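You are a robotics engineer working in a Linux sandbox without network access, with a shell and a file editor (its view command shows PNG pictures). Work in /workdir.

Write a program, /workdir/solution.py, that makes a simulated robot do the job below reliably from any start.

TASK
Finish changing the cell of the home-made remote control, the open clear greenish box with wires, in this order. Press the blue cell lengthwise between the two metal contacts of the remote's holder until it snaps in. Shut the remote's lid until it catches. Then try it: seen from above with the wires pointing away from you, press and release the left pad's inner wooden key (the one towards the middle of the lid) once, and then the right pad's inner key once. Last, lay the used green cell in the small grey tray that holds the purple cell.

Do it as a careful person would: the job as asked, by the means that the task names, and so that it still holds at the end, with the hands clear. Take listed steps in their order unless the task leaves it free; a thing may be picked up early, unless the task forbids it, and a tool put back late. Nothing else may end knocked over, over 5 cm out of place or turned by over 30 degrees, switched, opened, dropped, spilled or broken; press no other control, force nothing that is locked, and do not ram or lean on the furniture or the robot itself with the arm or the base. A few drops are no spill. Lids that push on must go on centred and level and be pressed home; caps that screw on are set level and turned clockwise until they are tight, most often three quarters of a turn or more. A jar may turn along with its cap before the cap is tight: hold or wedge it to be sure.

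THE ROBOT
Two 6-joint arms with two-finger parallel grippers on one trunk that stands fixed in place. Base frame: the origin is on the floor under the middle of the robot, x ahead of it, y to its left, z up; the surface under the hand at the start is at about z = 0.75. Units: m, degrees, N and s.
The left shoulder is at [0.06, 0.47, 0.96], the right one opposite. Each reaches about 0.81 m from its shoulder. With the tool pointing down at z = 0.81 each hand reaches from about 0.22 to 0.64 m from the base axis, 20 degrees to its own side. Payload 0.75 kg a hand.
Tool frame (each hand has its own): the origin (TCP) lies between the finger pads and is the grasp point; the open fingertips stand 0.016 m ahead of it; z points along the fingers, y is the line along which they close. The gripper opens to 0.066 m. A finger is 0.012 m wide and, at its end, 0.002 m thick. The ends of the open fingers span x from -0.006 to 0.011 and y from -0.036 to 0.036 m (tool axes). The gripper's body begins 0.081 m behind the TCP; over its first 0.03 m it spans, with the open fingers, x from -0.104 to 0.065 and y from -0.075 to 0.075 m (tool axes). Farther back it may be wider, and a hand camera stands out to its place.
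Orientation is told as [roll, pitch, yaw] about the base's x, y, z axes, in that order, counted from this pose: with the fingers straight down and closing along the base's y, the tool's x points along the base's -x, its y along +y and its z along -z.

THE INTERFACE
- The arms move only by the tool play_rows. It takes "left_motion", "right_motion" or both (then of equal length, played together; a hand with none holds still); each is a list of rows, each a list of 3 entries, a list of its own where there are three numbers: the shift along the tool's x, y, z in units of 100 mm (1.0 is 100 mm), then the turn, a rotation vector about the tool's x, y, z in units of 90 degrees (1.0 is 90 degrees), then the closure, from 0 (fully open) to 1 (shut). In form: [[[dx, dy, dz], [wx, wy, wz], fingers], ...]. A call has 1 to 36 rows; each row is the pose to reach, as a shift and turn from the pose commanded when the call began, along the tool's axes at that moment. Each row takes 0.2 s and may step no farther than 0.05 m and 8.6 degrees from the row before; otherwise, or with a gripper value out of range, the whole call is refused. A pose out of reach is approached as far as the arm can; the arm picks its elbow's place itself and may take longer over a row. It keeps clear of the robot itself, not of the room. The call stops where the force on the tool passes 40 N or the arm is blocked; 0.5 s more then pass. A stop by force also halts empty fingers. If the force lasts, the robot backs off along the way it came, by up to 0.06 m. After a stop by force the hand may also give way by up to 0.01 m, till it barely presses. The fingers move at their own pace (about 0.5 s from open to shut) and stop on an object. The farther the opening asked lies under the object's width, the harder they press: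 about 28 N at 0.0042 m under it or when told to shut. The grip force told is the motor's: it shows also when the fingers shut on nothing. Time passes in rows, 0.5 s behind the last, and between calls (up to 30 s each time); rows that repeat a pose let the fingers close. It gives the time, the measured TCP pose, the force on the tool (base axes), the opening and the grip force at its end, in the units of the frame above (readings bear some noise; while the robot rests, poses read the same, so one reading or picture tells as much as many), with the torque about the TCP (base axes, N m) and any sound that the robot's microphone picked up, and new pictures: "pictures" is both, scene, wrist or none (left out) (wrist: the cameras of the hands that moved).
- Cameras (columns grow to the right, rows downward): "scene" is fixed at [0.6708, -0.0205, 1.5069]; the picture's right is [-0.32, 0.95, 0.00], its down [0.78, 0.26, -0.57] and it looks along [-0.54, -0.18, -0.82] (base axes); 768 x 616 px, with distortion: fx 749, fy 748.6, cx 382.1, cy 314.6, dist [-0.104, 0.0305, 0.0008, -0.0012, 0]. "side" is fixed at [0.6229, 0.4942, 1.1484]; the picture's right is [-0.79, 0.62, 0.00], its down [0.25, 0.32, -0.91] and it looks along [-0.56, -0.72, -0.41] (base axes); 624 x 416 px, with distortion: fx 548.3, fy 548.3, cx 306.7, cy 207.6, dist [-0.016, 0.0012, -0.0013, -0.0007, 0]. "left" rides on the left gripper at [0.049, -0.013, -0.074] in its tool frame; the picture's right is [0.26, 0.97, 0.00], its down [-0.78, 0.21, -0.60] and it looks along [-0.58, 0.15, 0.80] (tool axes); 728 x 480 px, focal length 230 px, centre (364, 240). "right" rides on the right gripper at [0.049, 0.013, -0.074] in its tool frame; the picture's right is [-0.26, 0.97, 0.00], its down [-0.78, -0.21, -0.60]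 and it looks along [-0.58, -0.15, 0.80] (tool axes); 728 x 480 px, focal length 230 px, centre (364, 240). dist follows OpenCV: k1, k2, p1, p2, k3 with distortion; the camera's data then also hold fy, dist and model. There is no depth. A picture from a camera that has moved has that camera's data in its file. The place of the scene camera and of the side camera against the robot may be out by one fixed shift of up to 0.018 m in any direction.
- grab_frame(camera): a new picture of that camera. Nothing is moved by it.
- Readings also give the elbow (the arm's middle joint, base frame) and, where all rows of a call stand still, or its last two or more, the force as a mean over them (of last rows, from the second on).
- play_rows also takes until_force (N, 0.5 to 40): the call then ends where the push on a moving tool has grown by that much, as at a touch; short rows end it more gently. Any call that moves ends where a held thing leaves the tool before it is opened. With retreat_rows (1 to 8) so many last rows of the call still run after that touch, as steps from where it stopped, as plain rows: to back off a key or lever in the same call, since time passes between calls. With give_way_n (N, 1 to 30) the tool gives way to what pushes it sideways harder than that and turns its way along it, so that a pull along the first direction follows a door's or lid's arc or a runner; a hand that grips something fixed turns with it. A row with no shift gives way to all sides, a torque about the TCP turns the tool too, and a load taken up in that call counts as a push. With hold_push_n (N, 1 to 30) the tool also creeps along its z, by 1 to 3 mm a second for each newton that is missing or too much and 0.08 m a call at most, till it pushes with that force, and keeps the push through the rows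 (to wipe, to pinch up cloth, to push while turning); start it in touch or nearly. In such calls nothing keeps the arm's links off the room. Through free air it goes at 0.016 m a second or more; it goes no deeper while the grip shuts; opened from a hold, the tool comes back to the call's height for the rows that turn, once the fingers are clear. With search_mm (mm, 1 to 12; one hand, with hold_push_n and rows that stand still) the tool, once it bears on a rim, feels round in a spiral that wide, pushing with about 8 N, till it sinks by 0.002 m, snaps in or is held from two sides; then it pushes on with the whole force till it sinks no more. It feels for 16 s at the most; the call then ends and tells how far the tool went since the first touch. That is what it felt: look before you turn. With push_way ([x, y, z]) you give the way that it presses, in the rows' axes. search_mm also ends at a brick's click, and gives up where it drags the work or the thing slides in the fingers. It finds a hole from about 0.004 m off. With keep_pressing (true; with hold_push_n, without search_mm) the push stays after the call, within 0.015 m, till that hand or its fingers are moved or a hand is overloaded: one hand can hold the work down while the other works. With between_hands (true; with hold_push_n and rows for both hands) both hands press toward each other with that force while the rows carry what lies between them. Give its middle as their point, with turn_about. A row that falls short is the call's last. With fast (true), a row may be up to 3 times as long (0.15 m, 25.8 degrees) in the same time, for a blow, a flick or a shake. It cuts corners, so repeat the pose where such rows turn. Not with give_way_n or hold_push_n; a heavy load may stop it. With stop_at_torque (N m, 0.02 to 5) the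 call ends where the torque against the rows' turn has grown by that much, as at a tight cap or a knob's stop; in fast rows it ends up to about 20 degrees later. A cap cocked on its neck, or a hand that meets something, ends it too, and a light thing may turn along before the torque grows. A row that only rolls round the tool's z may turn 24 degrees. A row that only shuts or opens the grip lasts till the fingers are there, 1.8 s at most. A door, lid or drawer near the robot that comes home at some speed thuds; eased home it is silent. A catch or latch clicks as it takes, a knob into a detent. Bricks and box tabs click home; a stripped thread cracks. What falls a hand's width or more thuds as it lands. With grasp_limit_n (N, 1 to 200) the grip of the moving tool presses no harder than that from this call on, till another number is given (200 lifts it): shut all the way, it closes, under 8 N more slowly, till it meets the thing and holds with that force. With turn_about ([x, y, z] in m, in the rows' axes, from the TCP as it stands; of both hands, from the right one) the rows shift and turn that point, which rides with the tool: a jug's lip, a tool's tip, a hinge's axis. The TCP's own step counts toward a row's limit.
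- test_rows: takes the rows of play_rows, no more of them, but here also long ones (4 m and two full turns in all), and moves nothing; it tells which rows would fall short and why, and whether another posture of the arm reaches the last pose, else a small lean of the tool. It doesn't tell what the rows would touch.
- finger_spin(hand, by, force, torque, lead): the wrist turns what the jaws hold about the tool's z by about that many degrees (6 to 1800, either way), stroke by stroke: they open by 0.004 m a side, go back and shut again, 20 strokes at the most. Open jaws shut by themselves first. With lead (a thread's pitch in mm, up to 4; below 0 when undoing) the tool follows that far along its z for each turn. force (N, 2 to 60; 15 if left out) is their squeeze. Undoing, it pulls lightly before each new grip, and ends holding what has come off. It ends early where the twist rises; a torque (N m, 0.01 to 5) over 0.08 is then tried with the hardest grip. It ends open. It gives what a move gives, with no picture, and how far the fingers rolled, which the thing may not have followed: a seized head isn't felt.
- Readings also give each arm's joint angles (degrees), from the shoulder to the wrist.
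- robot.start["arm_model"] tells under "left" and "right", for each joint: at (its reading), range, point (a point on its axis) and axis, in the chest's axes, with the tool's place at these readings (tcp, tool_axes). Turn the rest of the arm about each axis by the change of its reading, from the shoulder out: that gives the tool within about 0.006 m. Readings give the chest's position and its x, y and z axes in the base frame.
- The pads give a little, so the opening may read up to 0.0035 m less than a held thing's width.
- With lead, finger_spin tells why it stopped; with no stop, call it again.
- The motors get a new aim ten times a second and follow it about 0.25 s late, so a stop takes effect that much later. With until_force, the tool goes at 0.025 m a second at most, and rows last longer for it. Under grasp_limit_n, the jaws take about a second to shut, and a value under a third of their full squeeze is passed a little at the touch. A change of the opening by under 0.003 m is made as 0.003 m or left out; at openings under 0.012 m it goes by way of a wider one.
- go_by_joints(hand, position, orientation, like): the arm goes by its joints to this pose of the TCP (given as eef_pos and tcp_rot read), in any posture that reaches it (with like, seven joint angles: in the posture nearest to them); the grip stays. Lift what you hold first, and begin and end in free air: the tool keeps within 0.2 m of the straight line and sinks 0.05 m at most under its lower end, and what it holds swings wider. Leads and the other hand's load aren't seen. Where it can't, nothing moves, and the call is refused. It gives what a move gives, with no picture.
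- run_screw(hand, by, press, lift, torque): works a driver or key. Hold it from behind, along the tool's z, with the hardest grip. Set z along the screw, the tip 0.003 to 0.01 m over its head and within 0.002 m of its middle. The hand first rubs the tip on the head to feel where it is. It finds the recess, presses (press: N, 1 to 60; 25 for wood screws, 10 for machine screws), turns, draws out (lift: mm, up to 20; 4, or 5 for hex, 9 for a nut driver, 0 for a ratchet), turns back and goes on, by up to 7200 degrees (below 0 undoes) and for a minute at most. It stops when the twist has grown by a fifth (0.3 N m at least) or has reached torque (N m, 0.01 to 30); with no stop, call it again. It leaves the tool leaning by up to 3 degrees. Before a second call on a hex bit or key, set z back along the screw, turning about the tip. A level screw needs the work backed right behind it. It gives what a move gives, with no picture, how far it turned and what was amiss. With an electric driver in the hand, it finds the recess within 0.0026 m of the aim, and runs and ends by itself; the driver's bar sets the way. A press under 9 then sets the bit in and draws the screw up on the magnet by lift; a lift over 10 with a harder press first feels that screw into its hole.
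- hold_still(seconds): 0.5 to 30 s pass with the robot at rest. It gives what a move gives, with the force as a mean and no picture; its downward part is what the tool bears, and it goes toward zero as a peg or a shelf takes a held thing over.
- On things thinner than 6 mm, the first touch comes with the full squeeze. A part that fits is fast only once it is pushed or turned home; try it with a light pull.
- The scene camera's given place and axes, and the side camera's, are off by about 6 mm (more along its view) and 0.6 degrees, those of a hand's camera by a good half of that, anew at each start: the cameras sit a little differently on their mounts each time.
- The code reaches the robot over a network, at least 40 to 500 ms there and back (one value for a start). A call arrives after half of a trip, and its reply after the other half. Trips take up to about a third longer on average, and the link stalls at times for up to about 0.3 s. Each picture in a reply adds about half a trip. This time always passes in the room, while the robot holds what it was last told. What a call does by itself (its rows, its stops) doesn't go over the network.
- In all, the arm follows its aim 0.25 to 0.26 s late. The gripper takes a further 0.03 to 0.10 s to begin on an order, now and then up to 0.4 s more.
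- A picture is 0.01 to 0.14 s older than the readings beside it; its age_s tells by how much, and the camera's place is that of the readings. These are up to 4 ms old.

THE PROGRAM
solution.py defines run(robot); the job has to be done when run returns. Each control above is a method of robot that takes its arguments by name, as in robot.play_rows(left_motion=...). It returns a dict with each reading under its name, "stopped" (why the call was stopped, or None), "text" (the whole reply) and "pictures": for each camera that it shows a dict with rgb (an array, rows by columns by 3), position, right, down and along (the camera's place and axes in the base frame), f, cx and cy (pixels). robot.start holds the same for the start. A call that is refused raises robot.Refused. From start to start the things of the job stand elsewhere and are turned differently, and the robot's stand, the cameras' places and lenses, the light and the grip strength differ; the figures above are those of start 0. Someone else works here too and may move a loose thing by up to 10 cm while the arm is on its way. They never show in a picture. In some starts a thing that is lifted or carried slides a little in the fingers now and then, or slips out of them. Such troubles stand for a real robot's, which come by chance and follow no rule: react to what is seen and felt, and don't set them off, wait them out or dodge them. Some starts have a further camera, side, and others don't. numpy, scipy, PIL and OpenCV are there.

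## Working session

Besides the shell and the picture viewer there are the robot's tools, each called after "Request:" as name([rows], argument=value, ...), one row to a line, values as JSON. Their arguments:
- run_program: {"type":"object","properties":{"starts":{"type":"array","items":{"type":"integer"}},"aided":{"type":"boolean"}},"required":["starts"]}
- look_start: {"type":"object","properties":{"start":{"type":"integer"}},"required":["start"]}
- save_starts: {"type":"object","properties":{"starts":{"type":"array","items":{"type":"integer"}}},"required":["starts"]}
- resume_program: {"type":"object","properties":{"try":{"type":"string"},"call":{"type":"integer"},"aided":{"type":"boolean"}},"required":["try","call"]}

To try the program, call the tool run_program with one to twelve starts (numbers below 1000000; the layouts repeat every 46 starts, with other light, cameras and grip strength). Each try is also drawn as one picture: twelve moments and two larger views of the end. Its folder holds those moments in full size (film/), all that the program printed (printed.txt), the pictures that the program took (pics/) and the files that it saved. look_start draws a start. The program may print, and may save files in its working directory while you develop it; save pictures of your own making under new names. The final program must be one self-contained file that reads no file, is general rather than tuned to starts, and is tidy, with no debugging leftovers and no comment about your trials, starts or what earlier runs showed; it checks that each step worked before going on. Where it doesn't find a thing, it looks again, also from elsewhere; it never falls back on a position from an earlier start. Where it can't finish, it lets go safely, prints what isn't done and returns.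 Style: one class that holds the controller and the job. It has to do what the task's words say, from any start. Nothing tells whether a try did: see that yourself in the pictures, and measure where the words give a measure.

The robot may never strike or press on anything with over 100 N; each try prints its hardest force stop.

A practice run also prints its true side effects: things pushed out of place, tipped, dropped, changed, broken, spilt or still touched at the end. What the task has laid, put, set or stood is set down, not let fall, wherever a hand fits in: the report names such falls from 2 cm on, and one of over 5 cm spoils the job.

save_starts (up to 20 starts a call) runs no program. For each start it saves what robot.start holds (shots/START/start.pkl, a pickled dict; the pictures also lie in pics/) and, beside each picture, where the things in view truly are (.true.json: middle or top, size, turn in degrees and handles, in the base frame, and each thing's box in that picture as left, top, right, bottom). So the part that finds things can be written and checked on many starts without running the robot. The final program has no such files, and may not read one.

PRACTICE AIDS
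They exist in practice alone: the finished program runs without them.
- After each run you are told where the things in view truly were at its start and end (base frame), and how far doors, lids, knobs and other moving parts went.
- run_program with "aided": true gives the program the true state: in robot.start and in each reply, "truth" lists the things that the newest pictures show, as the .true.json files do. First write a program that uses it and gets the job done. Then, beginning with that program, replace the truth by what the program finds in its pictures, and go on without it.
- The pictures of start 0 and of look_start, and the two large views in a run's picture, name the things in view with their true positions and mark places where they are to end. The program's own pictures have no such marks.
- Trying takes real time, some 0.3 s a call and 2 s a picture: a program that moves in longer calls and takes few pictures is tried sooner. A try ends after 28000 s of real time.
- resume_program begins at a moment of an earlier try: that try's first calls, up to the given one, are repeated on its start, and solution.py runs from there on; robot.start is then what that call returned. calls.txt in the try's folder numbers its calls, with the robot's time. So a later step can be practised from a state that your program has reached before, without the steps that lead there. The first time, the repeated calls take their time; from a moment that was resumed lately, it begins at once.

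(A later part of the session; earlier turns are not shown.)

```bash
cd /workdir && wc -l src/* && cat src/60_job.py
```

```text
   56 src/10_geometry.py
   90 src/20_pictures.py
   60 src/25_fingers.py
  113 src/30_cells.py
  184 src/35_align.py
   51 src/37_models.py
   83 src/38_models.py
  138 src/40_arm.py
  145 src/50_plan.py
  772 src/60_job.py
 1692 total
# ---------------------------------------------------------------- the controller and the job

NAMES = {'remote': 'the remote', 'tray': 'the tray', 'blue': 'the blue cell', 'green': 'the green cell'}
OUTLOOKS = ((0.36, 0.13, 0), (0.5, 0.14, 0), (0.42, 0.2, 150), (0.34, 0.03, -80))
TRIES = 9


class CellChange:
    """Changes the remote's cell. A step that meets a setback raises RuntimeError and is begun anew."""

    def __init__(self, robot):
        self.robot = robot
        self.arms = []
        start = robot.start
        for name in HANDS:
            model = start['arm_model'][name]
            shoulder, elbow, wrist, tcp = (np.array(model['point'] + [model['tcp']]) + start['chest position'])[[1, 3, 5, 7]]
            mount = inv(view_of(start['pictures'][name]).pose) @ tool_pose(start[name + '_eef_pos'], start[name + '_tcp_rot'])
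            self.arms.append(SimpleNamespace(
                name=name, side=np.sign(shoulder[1]), shoulder=shoulder, upper=norm(elbow - shoulder), fore=norm(wrist - elbow),
                hand=norm(tcp - wrist), closure=0.0, told_mount=mount, mount=mount, parked=False, held=None,
                lag=np.radians([[-0.15, 0.4, 0.1, -0.3, -0.2, -0.1], [0.15, 2.8, 0.8, 0.3, 0.2, 0.1]])))
        self.outlooks = [(camera, None) for camera in ('scene', 'side') if camera in start['pictures']]
        self.outlooks += [(arm, tool_pose((x, y * arm.side, 0.97), (0, 0, yaw * arm.side)))
                          for x, y, yaw in OUTLOOKS for arm in self.arms]
        self.next_outlook = {name: cycle(self.outlooks) for name in NAMES}
        self.places, self.rests, self.missing = {}, {}, set(NAMES)
        self.lid, self.loaded, self.heard, self.heard_before = LID_OPEN, False, '', {}
        self.read(start)

    # ------------------------------------------------------------ moving

    def read(self, reply):
        for arm in self.arms:
            arm.at = tool_pose(reply[arm.name + '_eef_pos'], reply[arm.name + '_tcp_rot'])
            arm.opening, arm.joints = reply[arm.name + '_opening'], list(reply[arm.name + '_joint angles'])
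        self.heard += reply.get('heard') or ''
        return reply

    def take_over(self, arm):
        """Makes the commanded pose, from which rows are counted, a known one."""
        arm.aim = arm.at
        angles = Rotation.from_matrix(arm.at[:3, :3] @ DOWN).as_euler('xyz', degrees=True)
        self.read(self.robot.go_by_joints(hand=arm.name, position=arm.at[:3, 3].tolist(), orientation=angles.tolist(),
                                          like=arm.joints))

    def play(self, arm, aims, gap=None, fast=False):
        """Commands these poses one after the other, with the fingers gap apart; gives why that was stopped, if it was."""
        if gap is not None:
            arm.closure = float(np.clip(1 - gap / OPEN_GAP, 0, 1))
        aims, arm.parked = list(aims), False
        while aims:
            rows, last, back = [], arm.aim, inv(arm.aim)
            while aims and len(rows) < 36 and norm(rotvec(back @ last)) < 2.8:
                step = inv(last) @ aims[0]
                parts = np.ceil(max(norm(step[:3, 3]) / 0.045, norm(rotvec(step)) / 0.14) / (3 if fast else 1))
                last = aims.pop(0) if parts <= 1 else last @ rigid(step[:3, 3] / parts, rotvec(step) / parts)
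                row = back @ last
                rows.append([(row[:3, 3] * 10).tolist(), (rotvec(row) * 2 / np.pi).tolist(), arm.closure])
            arm.aim = last
            reply = self.read(self.robot.play_rows(**{arm.name + '_motion': rows}, pictures='none', fast=fast))
            if reply['stopped'] or any('out of reach' in key for key in reply):
                self.take_over(arm)
            if reply['stopped'] and (arm.held or 'left the tool' not in reply['stopped']):
                return reply['stopped']
        return None

    def move(self, arm, *goals, pace=0.03, gap=None):
        self.follow(arm, way_through(arm, arm.at, goals, pace), gap)

    def follow(self, arm, poses, gap=None, second_try=False):
        """Takes the tool through the poses and learns from where it lands how far its joints lag.

        Near full stretch the joints' friction alone can read as the limit force, so there a stopped move is taken up once more.
        """
        aims, travel = aims_for(arm, poses)
        stopped = self.play(arm, [pose_of(arm, q) for q in aims + aims[-1:]], gap)
        if stopped and 'force' in stopped and stretch(arm, arm.at) > 0.9 and not second_try:
            reached = np.argmin([norm(joints_of(arm, pose) - joints_of(arm, arm.at)) for pose in poses])
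            return self.follow(arm, way_between(arm, arm.at, poses[reached], 0.005) + poses[reached + 1:], gap, True)
        if stopped:
            raise RuntimeError(f'the {arm.name} arm was stopped ({stopped})')
        ways = (travel < 0).astype(int), np.arange(6)
        miss = joints_of(arm, arm.at) - joints_of(arm, arm.aim) - arm.lag[ways]
        arm.lag[ways] += 0.5 * np.clip(miss - miss[2] * INWARD, -0.01, 0.01) * (np.abs(travel) > 0.01)

    def set_gap(self, arm, gap):
        self.play(arm, [arm.aim] * 3, gap)

    def rise(self, arm, height):
        """Draws the hand back along its fingers till their tips are this high over the table."""
        missing = TABLE + height - carry(arm.at, TIP)[2]
        if missing > 0.006:
            goal = arm.at @ rigid((0, 0, missing / arm.at[2, 2]))
            self.move(arm, leaned(arm, goal, max(EASY_STRETCH, stretch(arm, arm.at) - 0.4 * missing)), pace=0.012)

    def park(self, arm):
        if not arm.parked:
            self.rise(arm, HOVER)
            self.move(arm, tool_pose((0.3, 0.42 * arm.side, 1.0), (0, 0, 0)), pace=0.04, gap=OPEN_GAP)
            arm.parked = True

    def travel(self, arm, goal, gap=None):
        """Goes to a pose clear of the remote's lid, with the other arm out of the way; a held cell is watched on the way."""
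        for other in self.arms:
            if other is not arm:
                self.park(other)
        self.rise(arm, CARRY_HEIGHT if arm.held else min(HOVER, carry(goal, TIP)[2] - TABLE))
        goals = route(arm, goal, max(gap or 0, arm.opening), self.obstacles(), self.lid_middle())
        if not arm.held:
            return self.move(arm, *goals, gap=gap)
        poses = way_through(arm, arm.at, goals, 0.018)
        for first in range(0, len(poses), 6):
            if first:
                self.look(arm)
            self.move(arm, *poses[first:first + 6], pace=0.02)

    def lid_middle(self):
        return carry(self.places.get('remote', np.eye(4)), lid_point(self.lid, 0.04, 0))

    def obstacles(self):
        if 'remote' not in self.places:
            return PLATFORM
        return np.vstack([PLATFORM, carry(self.places['remote'], np.vstack([BOX_POINTS, carry(lid_pose(self.lid), LID_POINTS)]))])

    def approach(self, arm, name, goal, lifts, tolerance, gap=None):
        """Closes in on a thing by stages and looks again at each; goal(lift) is the tool's pose by its latest place.

        The tolerance is along the tool's axes.
        """
        stage = 0
        for _ in range(len(lifts) + 7):
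            span = stretch(arm, goal(0))
            if abs(joints_of(arm, goal(0))[5]) > MOST_ROLL:
                raise RuntimeError(f'the wrist cannot turn far enough for {NAMES[name]}')
            if stage == 0:
                span -= len(lifts) * STRETCH_STEP
                self.travel(arm, leaned(arm, goal(lifts[0]), span, span), gap)
            else:
                self.follow(arm, fine_way(arm, arm.at, goal(lifts[stage]), span, 0.008))
            self.track(arm, name)
            miss = carry(inv(arm.at) @ goal(lifts[stage]), TIP) - TIP
            if norm(miss) > 0.01 + lifts[stage] / 4:
                stage = 0
            elif stage + 1 < len(lifts):
                stage += 1
            elif all(np.abs(miss) < tolerance):
                return
            else:
                tolerance = 1.4 * tolerance
        raise RuntimeError(f'the hand did not settle at {NAMES[name]}')

    def push(self, arm, contact, force):
        """Goes on to the pose contact, presses the remote with a force and comes back in one call; gives what was heard."""
        down = fine_way(arm, arm.at, contact, stretch(arm, arm.at), 0.004)
        bottom = joints_of(arm, down[-1])
        back = joint_way(arm, bottom, joints_of(arm, arm.at) - 0.02 * SHOULDER, 0.008)
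        aims, turn = aims_for(arm, down + back)[0], len(aims_for(arm, down)[0])
        give = give_of(arm, bottom, -force * self.places['remote'][:3, 2])
        aims[turn:turn] = [aims[turn - 1] + share * give for share in (0.25, 0.5, 0.75, 1, 1, 1, 0.5)]
        earlier = len(self.heard)
        if self.play(arm, [pose_of(arm, q) for q in aims + aims[-1:]]):
            self.move(arm, back[-1], pace=0.008)
        return self.heard[earlier:]

    def rock(self, arm, poses, force):
        """Braces a finger in the first pose, goes through the others under a force and lifts the hand off at once."""
        down = joint_way(arm, joints_of(arm, arm.at), joints_of(arm, poses[0]), 0.004)
        aims, landed = aims_for(arm, down + poses[1:])[0], len(aims_for(arm, down)[0])
        give = give_of(arm, joints_of(arm, poses[-1]), -force * self.places['remote'][:3, 2])
        aims[landed:] = [aims[landed - 1] + share * give for share in (0.5, 1, 1, 1)] + [q + give for q in aims[landed:]]
        self.play(arm, [pose_of(arm, q) for q in aims + aims[-1:]])
        lifted = np.where(SHOULDER, joints_of(arm, arm.at) - arm.lag[1] - 0.04, joints_of(arm, arm.aim))
        self.play(arm, [pose_of(arm, lifted)] * 2, fast=True)

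    # ------------------------------------------------------------ looking

    def grab(self, camera):
        return view_of(self.robot.grab_frame(camera=camera)['pictures'][camera])

    def look(self, arm):
        """A picture of the hand's camera; it also tells how a held cell lies in the fingers now."""
        view = arm.view = self.grab(arm.name)
        arm.at = view.tool = view.pose @ arm.told_mount
        view.pose = view.tool @ inv(arm.mount)
        mask_fingers(view, arm.mount, arm.opening)
        if arm.held:
            self.check_grip(arm, view)
            mask_out(view, cell_outline(view, arm.mount @ arm.held.cell)[0])
        return view

    def calibrate(self, arm):
        """Finds how the camera sits on the hand by looking at the fingers against a wall."""
        gaps = (OPEN_GAP, 0.03)
        for pitch, yaw in ((-55, 0), (-65, 35), (-45, -25)):
            self.move(arm, tool_pose((0.45, 0.3 * arm.side, 1.05), (0, pitch, yaw * arm.side)), pace=0.04)
            views = []
            for gap in gaps:
                self.set_gap(arm, gap)
                views.append(self.grab(arm.name))
            mount, share = fit_mount(views, gaps, arm.told_mount)
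            if share > 0.75:
                arm.mount = mount
                return

    def find(self, view, name):
        """Seeks a thing in a picture, first where it was; notes its place and tells whether it was found."""
        known = None if name in self.missing else self.places[name]
        place = self.find_cell(view, name, known) if name in HUES else self.find_model(view, name, known)
        if place is not None:
            self.places[name] = place
            self.missing.discard(name)
        return place is not None

    def find_cell(self, view, colour, known):
        if known is None:
            return next(iter(cells_in(view, colour)), None)
        level = level_cell(known[:3, 3], known[:3, 0] * (1, 1, 0))
        place, share, visible = fit_cell([view], colour, level, (0.004, 0.004, 0.007, 0.06, 0.1))
        if share < 0.75 or visible < 0.3:
            others = [other for other in cells_in(view, colour) if norm(other[:3, 3] - known[:3, 3]) < 0.15]
            if others:
                place = others[0]
            elif share < 0.3 or visible < 0.3 or not has_colour(view, place, colour):
                return None
        return level_cell(place[:3, 3], place[:3, 0] * np.sign(place[:3, 0] @ known[:3, 0]))

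    def find_model(self, view, name, known):
        def rated(place, score):
            if name == 'tray':
                score += 0.17 if has_colour(view, place @ rigid(PURPLE_AT), 'purple') else -0.17
                score -= max(0, norm(place[:2, 2]) - 0.1)
            return place, score * (abs(place[2, 3] - TABLE) < 0.06 and place[2, 2] > 0.7)

        models = TRAYS if name == 'tray' else [remote_model(self.lid)]
        if name == 'remote' and self.lid > LID_AJAR:
            view = without_cell(view, 'blue')
        near = [] if known is None else [
            rated(*align(view, model, known, [0.006] * 3 + [0.03] * 3, (0.003, 0.0015, 0.0007))) for model in models]
        found = [(place, score + 0.1) for place, score in near]
        if not any(score > 0.55 for _, score in near):
            if near and name == 'tray':
                known = frame(known[:3, 3], (0, 0, 1), known[:3, 0])
            guesses = [rigid(shift) @ known for shift in lattice([-16, 0, 16], [-16, 0, 16], [0]) if near]
            found += [search(view, model, guesses, rated) for model in models]
        place, score = max(found, key=lambda one: one[1] * (not near or norm(one[0][:3, 3] - known[:3, 3]) < 0.14))
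        return place if score > 0.48 else None

    def track(self, arm, name):
        if not self.find(self.look(arm), name):
            self.missing.add(name)
            raise RuntimeError(f'{NAMES[name]} is not where it was')
        return self.places[name]

    def survey(self, name):
        """Seeks a thing from one outlook after another, going on where the last search for it left off."""
        for camera, pose in islice(self.next_outlook[name], len(self.outlooks)):
            if pose is None:
                for arm in self.arms:
                    self.park(arm)
            else:
                self.travel(camera, reachable(camera, pose), OPEN_GAP)
            if self.find(self.grab(camera) if pose is None else self.look(camera), name):
                return
        raise RuntimeError(f'{NAMES[name]} was not found')

    def handiest(self, name, points, across=(1, 0, 0)):
        """The arm that works most easily at these points of a thing, and the side for its camera: across or opposite."""
        def poses(side):
            return [self.places[name] @ tip_at(point, side) for point in points]

        def twist(side):
            rolls = [abs(joints_of(arm, leaned(arm, pose))[5]) for pose in poses(side)]
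            return max(rolls) + 0.15 * norm(rotvec(inv(arm.at) @ poses(side)[0]))

        arm = min(self.arms, key=lambda arm: 0.1 * arm.parked + max(
            stretch(arm, pose) + overreach(arm, pose) for pose in poses(across)))
< truncated lines 289-490 >
...       span = np.clip(stretch(arm, goal), stretch(arm, arm.at), FULL_STRETCH)
        self.follow(arm, fine_way(arm, arm.at, goal, span, 0.0015, np.inf))
        return inv(self.track(arm, 'remote')) @ arm.at @ grip

    def free_spot(self, view, level, arms):
        """A bare place on the table that these arms reach well."""
        points, seen, taken = bare_table(view, level)
        room = cKDTree(np.vstack([points[taken | ~seen], self.obstacles()])[:, :2]).query(points[:, :2])[0]
        far = np.max([norm(points[:, :2] - arm.shoulder[:2], axis=1) for arm in arms], axis=0)
        cost = (np.maximum(0, 0.055 - room) / 0.01) ** 2 + (np.maximum(0, far - 0.54) / 0.03) ** 2
        cost += (np.maximum(0, 0.3 - points[:, 0]) / 0.02) ** 2 + norm(points - view.pose[:3, 3], axis=1)
        return points[cost.argmin()]

    def set_down(self, arm, place):
        """Lays the held cell on the table."""
        grip = inv(arm.held.cell if arm.held.firm else arm.held.first)
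        roll = easiest_roll(arm, place, grip, PICK_GAP, self.obstacles())[1]
        above, near, down = (reachable(arm, rigid((0, 0, lift)) @ holding(place, grip, roll), MOST_STRETCH)
                             for lift in (CARRY_HEIGHT, 0.012, -0.003))
        self.travel(arm, above)
        self.look(arm)
        self.move(arm, near, pace=0.008)
        self.play(arm, [pose_of(arm, q) for q in aims_for(arm, way_between(arm, arm.at, down, 0.003) + [down])[0]])
        self.let_go(arm, PICK_GAP)

    def fetch(self, colour, name):
        """Takes up a cell with a grip that suits its berth too; where none does, it is laid down in between. Gives the arm."""
        berths = [self.places[name] @ place for place in BERTHS[name].places]
        here = self.awkwardness([self.places[colour]], self.pick_gap(colour))
        there = self.awkwardness(berths, BERTHS[name].gap)
        if (here + there).min() > here.min() + there.min() + 2.5:
            first, second = self.arms[here.min(1).argmin()], self.arms[there.min(1).argmin()]
            for arm in self.arms:
                self.park(arm)
            spot = self.free_spot(self.grab('scene'), TABLE, (first, second))
            swing = np.subtract(*(np.arctan2(*(point - second.shoulder)[1::-1]) for point in (spot, berths[0][:3, 3])))
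            spot = level_cell((*spot[:2], self.places[colour][2, 3]), carry(rigid(turn=(0, 0, swing)), berths[0][:3, 0] * (1, 1, 0)))
            self.set_down(self.pick(colour, here + self.awkwardness([spot], PICK_GAP)), spot)
            here = self.awkwardness([self.places[colour]], PICK_GAP)
        return self.pick(colour, here + there)

    def cell_in(self, arm, colour, name):
        """The cell's pose in the frame of the remote or the tray, both taken from the hand's last picture."""
        if not self.find(arm.view, colour):
            self.missing.add(colour)
            self.loaded &= colour != 'blue'
            raise RuntimeError(f'{NAMES[colour]} is not in {NAMES[name]}')
        return inv(self.places[name]) @ self.places[colour]

    # ------------------------------------------------------------ making room

    def clear_leads(self, name):
        """Looks at the remote or the tray and takes off the leads that lie in the way; gives the arm that looked."""
        for left in range(3, -1, -1):
            arm = self.inspect(name)
            crossings = leads_over(arm.view, self.places[name], CLEARINGS[name].ridges)
            if len(crossings) < 2 or not left:
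                return arm
            self.pull_lead(name, crossings)

    def pull_lead(self, name, crossings):
        """Pinches a lead between its crossings and leaves it beside the thing."""
        clearing = CLEARINGS[name]
        middle = (crossings.min(0) + crossings.max(0)) / 2
        way = unit(middle - clearing.source)
        across = np.cross((0, 0, 1), way)
        spread = np.ptp(crossings @ across)
        gap = min(spread + 0.022, clearing.gap)
        grip = (middle - clearing.inward * spread * way) * (1, 1, 0) + (0, 0, clearing.height)
        arm, side = self.handiest(name, [grip, grip + 0.06 * way], across)

        def goal(lift, out=0.0):
            pose = leaned(arm, self.places[name] @ tip_at(grip + out * way + (0, 0, lift), side))
            low = fingertips(inv(self.places[name]) @ pose, gap)[:, 2].min()
            return rigid((clearing.height + lift - low) * self.places[name][:3, 2]) @ pose

        self.approach(arm, name, goal, (0.06, 0.03, 0.012, 0), mm(4, 4, 1), gap)
        self.set_gap(arm, 0)
        self.move(arm, goal(0.012), goal(0.012, 0.06), goal(0.004, 0.065), pace=0.006)
        self.set_gap(arm, 0.02)
        self.rise(arm, HOVER)

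    def uncover_cell(self):
        """Looks at the blue cell, and draws the remote forward while its lid is in the way; gives the arm that looked."""
        for left in range(2, -1, -1):
            arm, cell = self.inspect('blue'), self.places['blue']
            under = self.pick_gap('blue') == PICK_GAP and norm((cell[:3, 3] - self.lid_middle())[:2]) < 0.07
            if not (left and under and self.awkwardness([cell], PICK_GAP).min() > 3):
                return arm
            arm, side = self.handiest('remote', [SEAT])

            def goal(lift, ahead=0.0):
                return leaned(arm, self.places['remote'] @ tip_at(SEAT + (0, ahead, lift - 0.003), side))

            self.approach(arm, 'remote', goal, (0.06, 0.03, 0.012, 0), mm(5, 3, 2), 0)
            self.move(arm, goal(0, 0.035), goal(0, 0.03), pace=0.004)
            self.rise(arm, HOVER)
            self.inspect('remote')

    # ------------------------------------------------------------ the steps of the job

    def load_cell(self):
        arm = self.clear_leads('remote')
        if not self.loaded:
            self.find_plus_end(self.uncover_cell())
            arm = self.fetch('blue', 'remote')
            self.insert(arm)
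            self.loaded = True
        for force in (12, 17, 22, 27, None):
            if 'snap' in self.heard:
                return
            cell = self.measure_cell(arm)
            if not (on_holder(cell) and force):
                break
            arm = self.press_cell(cell, force)
        if not on_holder(cell) or cell[2, 3] > SEAT[2] + 0.0013:
            self.loaded = False
            raise RuntimeError('the blue cell did not snap in' if on_holder(cell) else 'the blue cell lies askew on the holder')

    def measure_cell(self, arm):
        """The blue cell's pose in the remote, from two pictures taken side by side."""
        views, side = [], (np.sign(self.places['remote'][:3, 0] @ arm.at[:3, 0]), 0, 0)
        for aside in mm(4, 54):
            pose = self.places['remote'] @ frame(SEAT + (0, aside, 0), (0, 0, -1), side) @ rigid(-IN_SIGHT)
            self.travel(arm, reachable(arm, pose, about=IN_SIGHT), 0 if views else 0.025)
            place = self.track(arm, 'remote')
            views.append(SimpleNamespace(**{**vars(arm.view), 'pose': inv(place) @ arm.view.pose}))
            if len(views) == 1:
                cell = self.cell_in(arm, 'blue', 'remote')
        sight = cell[:3, 3] - views[0].pose[:3, 3]
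        cell[:3, 3] += sight * (SEAT[2] + 0.004 - cell[2, 3]) / sight[2]
        return fit_cell(views, 'blue', cell, (0.003, 0.003, 0.006, 0.2, 0.05))[0]

    def press_cell(self, cell, force):
        """Presses the cell down with the fingers a little apart, towards its raised end; gives the arm."""
        raised = np.clip(cell[2, 0] * np.sign(cell[0, 0]) * 0.2, -0.014, 0.014)
        seat = rigid(SEAT + (raised, 0, 0))
        grips = [rigid((0, 0, GRIP_DEPTH + 0.006)) @ grip for grip in GRIPS if abs(carry(grip, TIP)[0]) < 0.005]
        costs = self.awkwardness([self.places['remote'] @ seat], PRESS_GAP, grips)
        costs += [[0.5 * arm.parked + 0.1 * norm(rotvec(inv(arm.at) @ self.places['remote'] @ grip)) for grip in grips] for arm in self.arms]
        index, choice = np.unravel_index(costs.argmin(), costs.shape)
        arm, grip = self.arms[index], grips[choice]
        roll = easiest_roll(arm, self.places['remote'] @ seat, grip, PRESS_GAP, self.obstacles())[1]

        def goal(lift):
            return leaned(arm, self.places['remote'] @ rigid((0, 0, lift)) @ holding(seat, grip, roll), PRESS_STRETCH)

        self.approach(arm, 'remote', goal, (0.035, 0.022, 0.013), mm(4, 1.5, 4), PRESS_GAP)
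        self.push(arm, goal(0), force)
        return arm

    def shut_lid(self):
        if self.lid == LID_OPEN:
            self.clear_leads('remote')
        else:
            self.inspect('remote')
        arm, side = self.handiest('remote', [lid_point(LID_OPEN, 0.06, 0.01), CATCH])
        if self.lid == LID_OPEN:
            self.raise_lid(arm, side)
        if self.lid > 0.1:
            self.swing_lid(arm, side)
        for force in (10, 16, 22):
            heard = self.press_lid(arm, side, force)
            self.lid = 0.0
            if 'click' in heard:
                self.rise(arm, 0.06)
                self.track(arm, 'remote')
                return
        raise RuntimeError('the lid did not catch')

    def raise_lid(self, arm, side):
        """Stands the lid up between both fingers, since a push from behind would only slide the light remote along."""
        end = self.places['remote'] @ lid_pose(np.radians(80)) @ tip_at(HINGE + mm(2, 36, 3), side, (0, -1, 0))
        hand = inv(self.places['remote']) @ leaned(arm, end, PRESS_STRETCH)
        forward = hand[:3, 1] * np.sign(hand[1, 1])

        def straddle(angle, lift=0.0):
            inner, outer = lid_point(angle, 0.036, 0.002), lid_point(angle, LID_DEPTH, LID_THICKNESS)
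            gap = (inner - outer) @ forward
            point = inner - gap / 2 * forward - lift * hand[:3, 2] + 0.008 * hand[0, 2] * np.array([1, 0, 0])
            return leaned(arm, self.places['remote'] @ tip_at(point, hand[:3, 0], hand[:3, 2])), max(gap, LID_THICKNESS) + 0.002

        self.approach(arm, 'remote', lambda lift: straddle(LID_OPEN, lift)[0], (0.065, 0.035, 0), mm(4, 5, 5), 0.052)
        for angle in np.linspace(LID_OPEN, np.arctan2(-hand[2, 2], -hand[1, 2]), 6):
            pose, gap = straddle(angle)
            self.move(arm, pose, pace=0.004, gap=gap)
        self.lid = np.radians(95)
        self.set_gap(arm, 0.035)
        self.rise(arm, HOVER)

    def swing_lid(self, arm, side):
        """Pushes the lid along its arc with the shut fingers."""
        def behind(angle, lift=0.0):
            point = lid_point(np.radians(angle), 0.06, 0.01) + (0, 0, lift)
            return leaned(arm, self.places['remote'] @ tip_at(point, side), PRESS_STRETCH)

        start = self.track(arm, 'remote')
        self.move(arm, behind(135, 0.055), gap=0)
        self.move(arm, behind(135), pace=0.012)
        for first, last in ((125, 75), (68, 45), (38, 14)):
            self.move(arm, *(behind(angle) for angle in np.linspace(first, last, 5)), pace=0.006)
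            self.lid = np.radians(last)
            if norm(self.track(arm, 'remote')[:3, 3] - start[:3, 3]) > 0.02:
                self.lid = LID_OPEN
                raise RuntimeError('the remote slid along instead of shutting')
        self.lid = np.radians(5)

    def press_lid(self, arm, side, force):
        """Presses the lid over its catch with the shut fingers; gives what was heard."""
        def goal(lift):
            pose = leaned(arm, self.places['remote'] @ tip_at(CATCH + (0, 0, lift), side), PRESS_STRETCH)
            return rigid(carry(pose, TIP) - lowest_tip(pose, 0)) @ pose

        self.approach(arm, 'remote', goal, (0.04, 0.022, 0.011), mm(2.5, 2.5, 5), 0)
        return self.push(arm, goal(0), force)

    def try_key(self, pad):
        """Presses a pad's inner key, never again once it has clicked.

        The arm's tremor would switch the key twice, so one finger is braced on the lid and the other rocked onto the key.
        """
        earlier = self.heard_before.setdefault(pad, len(self.heard))
        if 'click' in self.heard[earlier:]:
            return
        if 'remote' in self.missing:
            self.inspect('remote')
        arm, planned = self.handiest('remote', list(INNER_KEYS.values()))[0], self.places['remote']
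        gap, poses = easiest_rocking(arm, planned, INNER_KEYS[pad])

        def goal(lift):
            if norm(self.places['remote'][:3, 3] - planned[:3, 3]) > 0.02:
                raise RuntimeError('the remote has moved')
            return self.places['remote'] @ rigid((0, 0, lift)) @ poses[0]

        self.approach(arm, 'remote', goal, (0.03, 0.009), mm(2.5, 2.5, 3), gap)
        if 'click' not in self.heard[earlier:]:
            self.rock(arm, [self.places['remote'] @ pose for pose in poses], 10)
        if 'click' not in self.heard[earlier:]:
            raise RuntimeError('the key did not click')

    def store_cell(self):
        self.clear_leads('tray')
        self.inspect('green')
        arm = self.fetch('green', 'tray')
        self.lower(arm, 'tray')
        self.let_go(arm, LOOSE_GAP)
        self.set_gap(arm, OPEN_GAP)
        self.track(arm, 'tray')
        if any(np.abs(self.cell_in(arm, 'green', 'tray')[:3, 3]) > mm(18, 30, 19)):
            raise RuntimeError('the green cell does not lie in the tray')

    def prepare(self):
        for arm in self.arms:
            self.take_over(arm)
            self.calibrate(arm)
            self.park(arm)

    def recover(self):
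        """Lays down what is still held and lifts the hands."""
        for arm in self.arms:
            if arm.held and arm.opening > 0.009:
                self.set_down(arm, self.rests[arm.held.colour])
            arm.held = None
            self.rise(arm, HOVER)

    def attempt(self, step):
        """Tries a step several times; gives the last setback if it never worked."""
        for again in range(TRIES):
            try:
                if again:
                    self.recover()
                return step()
            except (RuntimeError, ValueError, LookupError, cv2.error, self.robot.Refused) as error:
                setback = str(error)
                print(f'Setback: {setback}.')
        return setback

    def run(self):
        steps = [('get the arms ready', self.prepare),
                 ('press the blue cell into the holder', self.load_cell),
                 ('shut the lid', self.shut_lid),
                 ("press the left pad's inner key", lambda: self.try_key('left')),
                 ("press the right pad's inner key", lambda: self.try_key('right')),
                 ('lay the green cell in the tray', self.store_cell)]
        while steps and self.attempt(steps[0][1]) is None:
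            steps.pop(0)
        self.attempt(self.recover)
        for arm in self.arms:
            self.attempt(lambda: self.park(arm))
        print('Not done: ' + '; '.join(name for name, _ in steps) + '.' if steps else 'The job is done.')


def run(robot):
    CellChange(robot).run()
```

```bash
cd /workdir && sed -n 287,492p src/60_job.py
```

```text
        """Finds a thing if its place is not known, and takes a close look at it, past the lid; gives the arm that looked."""
        if name in self.missing:
            self.survey(name)
        for _ in range(3):
            arm, side = self.handiest(name, [(0, 0, 0)])
            before = self.places[name]
            across = before[:3, :3] @ side
            if name == 'blue':
                away = (before[:3, 3] - self.lid_middle()) * (1, 1, 0)
                across = unit(away) if norm(away) < 0.11 else across
            if norm(self.hover(arm, name, across)[:3, 3] - before[:3, 3]) < 0.045:
                break
        self.next_outlook[name] = cycle(self.outlooks)
        return arm

    def find_plus_end(self, arm):
        """Lets the blue cell's x axis point to its plus end; looks from more sides while that is in doubt."""
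        across, lead = arm.at[:3, 0], groove_lead(arm.view, self.places['blue'])
        for turn in (0.9, -0.9, 2.0, -2.0):
            if abs(lead) < 0.1:
                place = self.hover(arm, 'blue', carry(rigid(turn=(0, 0, turn)), across))
                lead += groove_lead(arm.view, place)
        self.places['blue'] = self.places['blue'] @ rigid(turn=(0, 0, np.pi * (lead < 0)))

    # ------------------------------------------------------------ handling a cell

    def check_grip(self, arm, view):
        """Makes sure that the cell is still held well, and measures how it lies between the fingers."""
        held = arm.held
        if not 0.009 < arm.opening < 0.0145:
            self.give_up_cell(arm)
            raise RuntimeError(f'{NAMES[held.colour]} has left the fingers')
        cell, share, _ = fit_cell([view], held.colour, view.tool @ held.taken, (0.003, 0.0007, 0.0015, 0.06, 0.01))
        if share < 0.7:
            cell, share, _ = fit_cell([view], held.colour, view.tool @ held.cell, (0.008, 0.0007, 0.004, 0.2, 0.01),
                                      (16, 12, 8, 5, 3, 2))
            held.taken = inv(view.tool) @ cell if share > 0.7 else held.taken
        if share > 0.5:
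            held.cell = inv(view.tool) @ cell
        slide = inv(held.first) @ held.cell
        if held.firm and (share < 0.35 or abs(slide[2, 0]) > 0.2 or slide[2, 3] < -0.004):
            held.firm = False
            raise RuntimeError(f'{NAMES[held.colour]} has slid in the fingers')

    def give_up_cell(self, arm):
        place = arm.at @ arm.held.cell
        self.places[arm.held.colour], arm.held = level_cell(place[:3, 3], place[:3, 0]), None

    def awkwardness(self, places, gap, grips=GRIPS):
        """For each arm and each grip, how awkward it is on a cell at the best of these places."""
        obstacles = self.obstacles()
        return np.array([[min(easiest_roll(arm, place, grip, gap, obstacles)[0] for place in places) for grip in grips]
                         for arm in self.arms])

    def pick_gap(self, colour):
        """How far the fingers open for a cell: less where it lies in the remote."""
        inside = colour == 'blue' and all(np.abs((inv(self.places['remote']) @ self.places[colour])[:2, 3]) < mm(50, 38))
        return BERTHS['remote'].gap if inside else PICK_GAP

    def pick(self, colour, costs):
        """Takes a cell with the arm and the grip that cost least; gives the arm.

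        For a cell that lies in the remote the hand steers by the remote, which shows better.
        """
        index, choice = np.unravel_index(costs.argmin(), costs.shape)
        arm, grip, planned, gap = self.arms[index], GRIPS[choice], self.places[colour], self.pick_gap(colour)
        roll = easiest_roll(arm, planned, grip, gap, self.obstacles())[1]
        guide, within = colour, np.eye(4)
        if gap < PICK_GAP:
            guide, within, grip = 'remote', self.measure_cell(self.inspect('remote')), rigid(mm(0, 0, 1.5)) @ grip

        def goal(lift):
            place = self.places[guide] @ within
            if norm(place[:3, 3] - planned[:3, 3]) > 0.045 or place[:3, 0] @ planned[:3, 0] < 0.9:
                raise RuntimeError(f'{NAMES[colour]} has moved')
            return leaned(arm, holding(place, rigid((0, 0, lift)) @ grip, roll))

        self.approach(arm, guide, goal, (0.1, 0.05, 0.02, 0), mm(6, 3, 2.2) if guide == colour else mm(4, 1.5, 1.5), gap)
        cell = inv(arm.view.tool) @ self.places[guide] @ within
        cell = level_cell(cell[:3, 3] * (1, 0, 1), cell[:3, 0] * (1, 0, 1), (0, 0, -1))
        self.set_gap(arm, 0)
        arm.held = SimpleNamespace(colour=colour, cell=cell, taken=cell, first=cell, firm=True)
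        if guide == colour:
            self.rests[colour] = self.draw_from_under_lid(arm) @ self.places[colour]
        elif not self.comes_free(arm):
            self.leave_in_remote(arm)
            raise RuntimeError('the cell sticks in the holder')
        self.rise(arm, CARRY_HEIGHT)
        self.look(arm)
        return arm

    def draw_from_under_lid(self, arm):
        """Carries the held cell low over the table till the open lid no longer hangs over it; gives that shift."""
        remote = self.places['remote']
        x, y, _ = carry(inv(remote) @ arm.at @ arm.held.cell, lattice(range(-24, 25, 8), [0], [0])).T
        depths = y[(abs(x) < 0.062) & (y < HINGE[1]) & (self.lid == LID_OPEN)] + LID_SHADOW
        shift = rigid(-depths.max(initial=0) * remote[:3, 1])
        if depths.max(initial=0) > 0.003:
            self.move(arm, rigid((0, 0, 0.006)) @ shift @ arm.at, pace=0.008)
        return shift

    def comes_free(self, arm):
        """Lifts the hand a little out of the remote; if that comes along, it is set down again. Tells whether it stayed."""
        start, place = arm.at, self.places['remote']
        self.move(arm, leaned(arm, start @ rigid((0, 0, -0.013)), stretch(arm, start)), pace=0.004)
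        self.places['remote'] = rigid((0, 0, 0.005)) @ place
        if self.find(self.look(arm), 'remote') and carry(inv(place) @ self.places['remote'], SEAT)[2] < SEAT[2] + 0.005:
            return True
        self.places['remote'] = place
        self.move(arm, start, pace=0.004)
        return False

    def leave_in_remote(self, arm):
        """Lets go of the cell. Fingers that clasp the holder open wider; those that jam in it shut and try a little higher."""
        self.give_up_cell(arm)
        for left in range(5, -1, -1):
            gap = max(LOOSE_GAP, arm.opening + LEAST_CHANGE)
            self.set_gap(arm, gap)
            if arm.opening > gap + 0.001:
                self.set_gap(arm, arm.opening + LEAST_CHANGE)
            if self.comes_free(arm) or not left:
                break
            self.set_gap(arm, 0)
            self.move(arm, leaned(arm, arm.at @ rigid((0, 0, -0.003)), stretch(arm, arm.at)), pace=0.004)
        self.rise(arm, 0.05)

    def let_go(self, arm, gap):
        self.give_up_cell(arm)
        self.set_gap(arm, gap)
        self.move(arm, leaned(arm, arm.at @ rigid((0, 0, -0.008)), stretch(arm, arm.at)), pace=0.004)
        self.rise(arm, 0.05)

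    def lower(self, arm, name, shift=np.eye(4)):
        """Brings the held cell to its berth in the remote or the tray, shifted so in its own frame."""
        berth, obstacles, grip = BERTHS[name], self.obstacles(), inv(arm.held.cell)
        (cost, roll), target = min(((easiest_roll(arm, self.places[name] @ place, grip, berth.gap, obstacles), place @ shift)
                                    for place in berth.places), key=lambda one: one[0])
        spare = max(0, berth.floor - fingertips(holding(target, grip, roll), arm.opening)[:, 2].min())

        def goal(lift):
            aside = rigid(np.multiply(berth.lead, lift > 0.02) + np.array([0, 0, spare]))
            pose = self.places[name] @ aside @ holding(target, rigid((0, 0, lift)) @ inv(arm.held.cell), roll)
            if lift < 0.02 and strain(arm, pose) > cost + 25:
                raise RuntimeError(f'{NAMES[name]} has moved out of reach for this grip')
            return leaned(arm, pose, about=arm.held.cell[:3, 3])

        self.approach(arm, name, goal, berth.lifts, berth.tolerance)

    def insert(self, arm):
        """Feels for a contact with the dipped end of the held cell, then levels the cell and leaves it between the contacts.

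        The end nearer to the shoulder is dipped, so that levelling takes the arm outward.
        """
        higher = 0.0005
        for leeway in mm(1.9, 2.3, 2.7, 3.1, 3.6, 4.5):
            way = np.sign(carry(inv(self.places['remote']), arm.shoulder)[0])
            self.lower(arm, 'remote', rigid((-way * 0.005, 0, higher), (0, way * DIP, 0)))
            grip = arm.held.cell
            cell = met = self.feel_for_contact(arm, grip, way)
            past = way * (met[0, 3] - SEAT[0]) - 0.0012
            if abs(past) > leeway:
                higher -= 0.0013 * np.sign(past)
                continue
            for _ in range(3):
                guided = cell[2, 3] - over_rails(inv(self.places['remote']) @ arm.at, arm.opening) < GUIDED_HEIGHT
                slide = way * 0.0025 if guided else met[0, 3] - way * 0.0005 - cell[0, 3]
                cell = self.shift_cell(arm, grip, slide, LAID_HEIGHT, cell[2, 0] + way * 0.015)
                room = over_rails(inv(self.places['remote']) @ arm.at, arm.opening)
                spare, beyond = min(cell[2, 3] - LAID_HEIGHT, room), way * (cell[0, 3] - met[0, 3])
                laid = spare < 0.002 or cell[2, 3] < met[2, 3] - 0.0015
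                if abs(cell[2, 0]) < 0.06 and room > -0.001 and laid and -0.0025 < beyond < 0.0008:
                    break
            if spare < 0.0045 and -0.0027 < beyond < leeway / 2:
                return self.leave_in_remote(arm)
        raise RuntimeError('the blue cell did not go between the contacts')

    def feel_for_contact(self, arm, grip, way):
        """Swings the held cell along the holder by steps till the remote stops it or goes along; gives its pose there."""
        cell = first = inv(self.places['remote']) @ arm.at @ grip
        step = gained = 0.0035
        while gained > 0.4 * step and way * (cell[0, 3] - SEAT[0]) < 0.006:
            before, cell = cell, self.shift_cell(arm, grip, way * step, first[2, 3], -way * step / arm.hand)
            gained = way * (cell[0, 3] - before[0, 3])
        return cell

    def shift_cell(self, arm, grip, slide, height, turn):
        """Slides the held cell along the holder, lowers it to a height and turns it; gives its new pose in the remote."""
        hand = inv(self.places['remote']) @ arm.at
        middle = carry(hand, grip[:3, 3])
        goal = rigid((slide, 0.6 * (SEAT[1] - middle[1]), 0)) @ turned(hand, (0, turn, 0), middle)
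        drop = min(middle[2] - height, over_rails(goal, arm.opening))
        goal = self.places['remote'] @ rigid((0, 0, -drop)) @ goal
        span = np.clip(stretch(arm, goal), stretch(arm, arm.at), FULL_STRETCH)
        self.follow(arm, fine_way(arm, arm.at, goal, span, 0.0015, np.inf))
        return inv(self.track(arm, 'remote')) @ arm.at @ grip

    def free_spot(self, view, level, arms):
        """A bare place on the table that these arms reach well."""
        points, seen, taken = bare_table(view, level)
        room = cKDTree(np.vstack([points[taken | ~seen], self.obstacles()])[:, :2]).query(points[:, :2])[0]
        far = np.max([norm(points[:, :2] - arm.shoulder[:2], axis=1) for arm in arms], axis=0)
        cost = (np.maximum(0, 0.055 - room) / 0.01) ** 2 + (np.maximum(0, far - 0.54) / 0.03) ** 2
        cost += (np.maximum(0, 0.3 - points[:, 0]) / 0.02) ** 2 + norm(points - view.pose[:3, 3], axis=1)
        return points[cost.argmin()]

    def set_down(self, arm, place):
```

View /workdir/v/a.png

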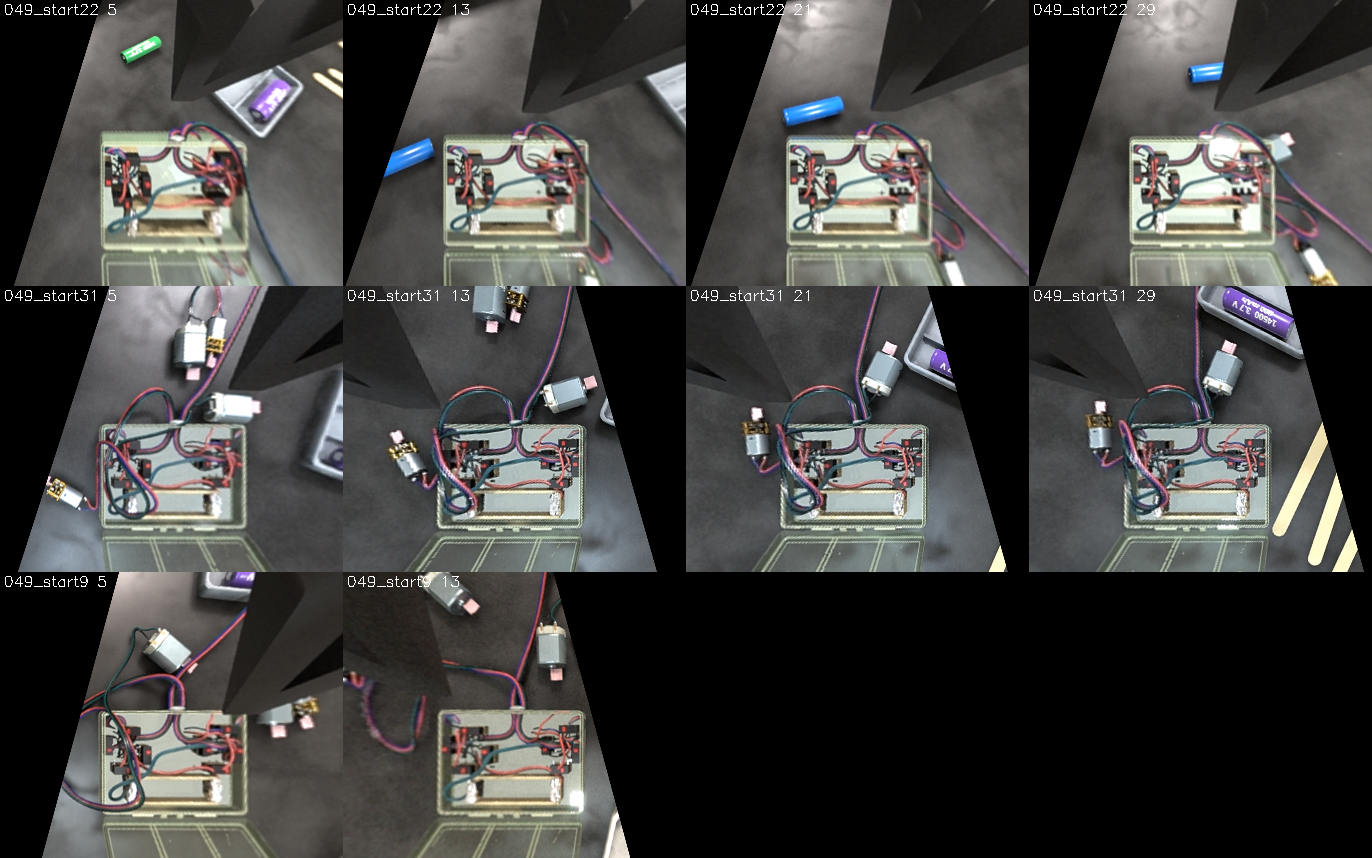

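```bash
cd /workdir && cat x22.py; cat src/38_models.py; cat top.py
```

```text
def main(J):
    J.prepare()
    for k in range(4):
        arm=J.inspect('remote'); c=leads_over(arm.view,J.places['remote'],CLEARINGS['remote'].ridges)
        if len(c)<2 or k==3: break
        s=-np.sign(c[:,0].mean()); way=unit((J.places['remote'][:3,:3]@(s,-1,0))*(1,1,0)); point=SEAT+mm(14*s,0,-3)
        arm,side=J.handiest('remote',[point,point+mm(50*s,-50,0)])
        def goal(lift,step=0): return leaned(arm,rigid(step*way)@J.places['remote']@tip_at(point+(0,0,lift),side))
        J.approach(arm,'remote',goal,(0.06,0.03,0.012,0),mm(5,3,2),0)
        for _ in range(3):
            before=J.places['remote']; J.move(arm,goal(0,0.028),pace=0.005)
            J.places['remote']=rigid(0.02*way)@before; J.track(arm,'remote')
        J.move(arm,goal(0),pace=0.004); J.rise(arm,HOVER)
    for a in J.arms: J.park(a)
KEY, LID_EDGE, LID_HAZE, BLUE = (210, 176, 124), (160, 162, 140), (94, 94, 72), (35, 96, 190)
KEYS = ((-24, -13.4, -4.2, 14), (17.4, 27, -2.1, 15), (-40.7, -23.3, 13.8, 24.7), (26.8, 43.7, 15.4, 25.2),
        (-40.8, -23.9, -12.8, -2.7), (26.1, 42.1, -12.2, -2.8), (-52.1, -41.5, -1, 14.4), (43.1, 52.6, -2.6, 14.4))
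LID_PARTS = parts_of([(*key, 24, 24.6, KEY, None) for key in KEYS], [
    (0.7, LID_EDGE, rim_of(-49.2, 47.3, -37.1, 32.9, 19.3)), (0.6, LID_EDGE, rim_of(-45.9, 47.3, -33.7, 29.8, 19.9)),
    *[(0.7, LID_EDGE, [(x, -35, 20), (x, 31.5, 20)]) for x in (-16.2, -13.4, 16.3)]])
CELL_PARTS = parts_of([], [(11.6, BLUE, [(-23.9, -22.3, 10.4), (22.7, -22.3, 10.4)])])

TRAY_RIM, TRAY_WALL, TRAY_FLOOR = (153, 163, 166), (76, 81, 85), (116, 125, 126)
PURPLE, PRINT, PURPLE_AT = (140, 92, 195), (199, 181, 220), mm(0, 24.5, 11.2)
TRAYS = [model_of(  # the purple cell may lie anywhere along its slot
    box_corners(-46, 46, -41, 41, 0, 14),
    parts_of([(-41.7, 41.7, -37.8, 37.8, 0, 2.6, TRAY_WALL, None), (-38, 38, -26.8, 26.8, 0, 2.9, TRAY_FLOOR, None)],
             [*[(2.7, TRAY_RIM, [(-37.2, y, 7.7), (37.2, y, 7.7)]) for y in (-11.3, 11.3)],
              (12.8, PURPLE, [(x - 22.8, 24.5, 11.2), (x + 21.7, 24.5, 11.2)])]),
    parts_of([], [(2.5, TRAY_RIM, rim_of(-40.5, 40.5, -35.6, 35.6, 13, 9.3)),
                  *[(1.9, PRINT, [(x - 14.6, y, 15.5), (x + 15.4, y, 15.5)]) for y in (22.7, 28)]])) for x in (0, -10, 10)]

HINGE, SEAT, CATCH = mm(0, -37.7, 14), mm(0.2, -22.2, 9), mm(2, 26, 20)
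INNER_KEYS = {'left': mm(-18.2, 5, 20), 'right': mm(21.7, 6.5, 20)}
# Shifts from the left pad's inner key to bare places on the lid; they are mirrored for the right pad.
BRACES = [mm(x, y, 0) for x, y in ((-9, -28), (1, -29), (11, -25), (19, -17), (22, -7), (21, 1), (20, 10), (16, 18), (11, 21))]
LID_OPEN, LID_AJAR = np.radians(121), 1.0
LID_DEPTH, LID_THICKNESS, LID_SHADOW = mm(70.7, 6, 98)
TIP_FLOOR, LAID_HEIGHT, GUIDED_HEIGHT, DIP = 0.0118, 0.0152, 0.0205, np.radians(13)

# The ridges that no lead may cross, the point from which a lead is drawn away, how far inside its crossings it is
# pinched (as a share of their distance), and the fingers' height and widest gap for that.
CLEARINGS = {
    'remote': SimpleNamespace(
        ridges=[mm((x, y, 14), (to_x, to_y, 14)) for x, y, to_x, to_y in (
            (-48.7, -34, -48.7, 30), (-46, 32, -8, 32), (10, 32, 45, 32), (47.3, 30, 47.3, -34))],
        source=mm(0, -15, 14), inward=0.3, height=0.0155, gap=0.062),
    'tray': SimpleNamespace(
        ridges=[mm((-27, y, 8), (27, y, 8)) for y in (-11.3, 11.3)], source=mm(0, 0, 8), inward=0, height=0.01, gap=0.025)}

# Where a cell is brought: its places, the heights above them at which the hand looks again, how far it keeps from the
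# lid while it is high, how near it has to come, how low the fingers may go, and how far they open.
BERTHS = {
    'remote': SimpleNamespace(
        places=[rigid(SEAT + mm(0, 0, 12))], lifts=mm(22, 12, 5, 0), lead=mm(0, 20, 0),
        tolerance=mm(2, 1.6, 1.4), floor=0.012, gap=0.019),
    'tray': SimpleNamespace(
        places=[rigid(mm(0, -0.5, 12), (0, 0, yaw)) for yaw in (0, np.pi)], lifts=mm(28, 14, 0), lead=0,
        tolerance=mm(5, 2.5, 3), floor=0, gap=0.019)}


def on_holder(cell):
    """Whether a cell (remote's frame) can be pressed home; with one end on top of a contact it would wedge."""
    return cell[0, 0] > 0.96 and abs(cell[2, 0]) < 0.15 and all(np.abs(cell[:3, 3] - SEAT) < mm(5, 4, 13))


def leads_over(view, place, ridges):
    """Points where a lead lies across these pale ridges of a thing; it shows as a dark or coloured gap in them."""
    gaps, lines = [], [np.linspace(a, b, int(norm(b - a) / 0.0005)) for a, b in ridges]
    for points in lines:
        across = np.outer(mm(-0.8, -0.4, 0, 0.4, 0.8), np.cross((0, 0, 1), unit(points[-1] - points[0])))
        pixels = project(view, carry(inv(view.pose) @ place, points[:, None] + across))
        pale = uniform_filter1d(sample(view.rgb[..., :2].min(2), pixels).max(1), 5)
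        gaps.append(np.c_[points, pale][sample(view.free, pixels).min(1) > 0.99])
    gaps = np.vstack(gaps)
    return gaps[gaps[:, 3] < 0.52 * np.median(gaps[:, 3]), :3]


def lid_pose(angle):
    """Takes points of the shut lid to where they are when it is open by angle."""
    return turned(np.eye(4), (angle, 0, 0), HINGE)


def lid_point(angle, radius, out):
    """A point between the two pads, so far from the hinge and so far out from the lid's underside."""
    return carry(lid_pose(angle), HINGE + (CATCH[0], radius, out))


def remote_model(lid):
    """The remote with its lid open by this angle; once that is nearly shut, the cell is in its holder."""
    hull, layers = box_corners(-51, 49.5, -40, 35, 0, 14), [BOX_PARTS]
    if lid < LID_AJAR:
        hull = np.vstack([hull, carry(lid_pose(lid), box_corners(-53, 53, -6, 28, 26, 27))])
        layers = [(*BOX_PARTS[:2], 0.6 * BOX_PARTS[2] + 0.4 * np.array(LID_HAZE)), CELL_PARTS]
    return model_of(hull, *layers, (carry(lid_pose(lid), LID_PARTS[0]), *LID_PARTS[1:]))


from show import *
ims=[]
for d in sorted(glob.glob(f'runs/{sys.argv[1]}*')):
    run=d[5:]; P=load(run)['pics']; ns=[v.n for v in P if v.tag=='inspect' and 'remote' in v.found and v.lid>1]; ns=(ns[:3]+ns[-1:]) if len(ns)>4 else ns
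    for n in ns:
        v=P[n]; Pl=v.found['remote']; g=np.stack(np.meshgrid(np.arange(-120,120,.7),np.arange(130,-70,-.7),[8]),-1)[:,:,0]/1000
        px=project(v,carry(inv(v.pose)@Pl,g.reshape(-1,3))).reshape(*g.shape[:2],2).astype(np.float32)
        im=cv2.remap(np.clip(v.rgb[...,::-1]*1.4,0,255).astype(np.uint8),px[...,0],px[...,1],cv2.INTER_LINEAR); cv2.putText(im,f'{run} {n}',(3,14),0,.5,(255,255,255),1); ims.append(im)
    ims+=[ims[0]*0]*(4-len(ns))
sheet(ims,'v/a.png',4)
```

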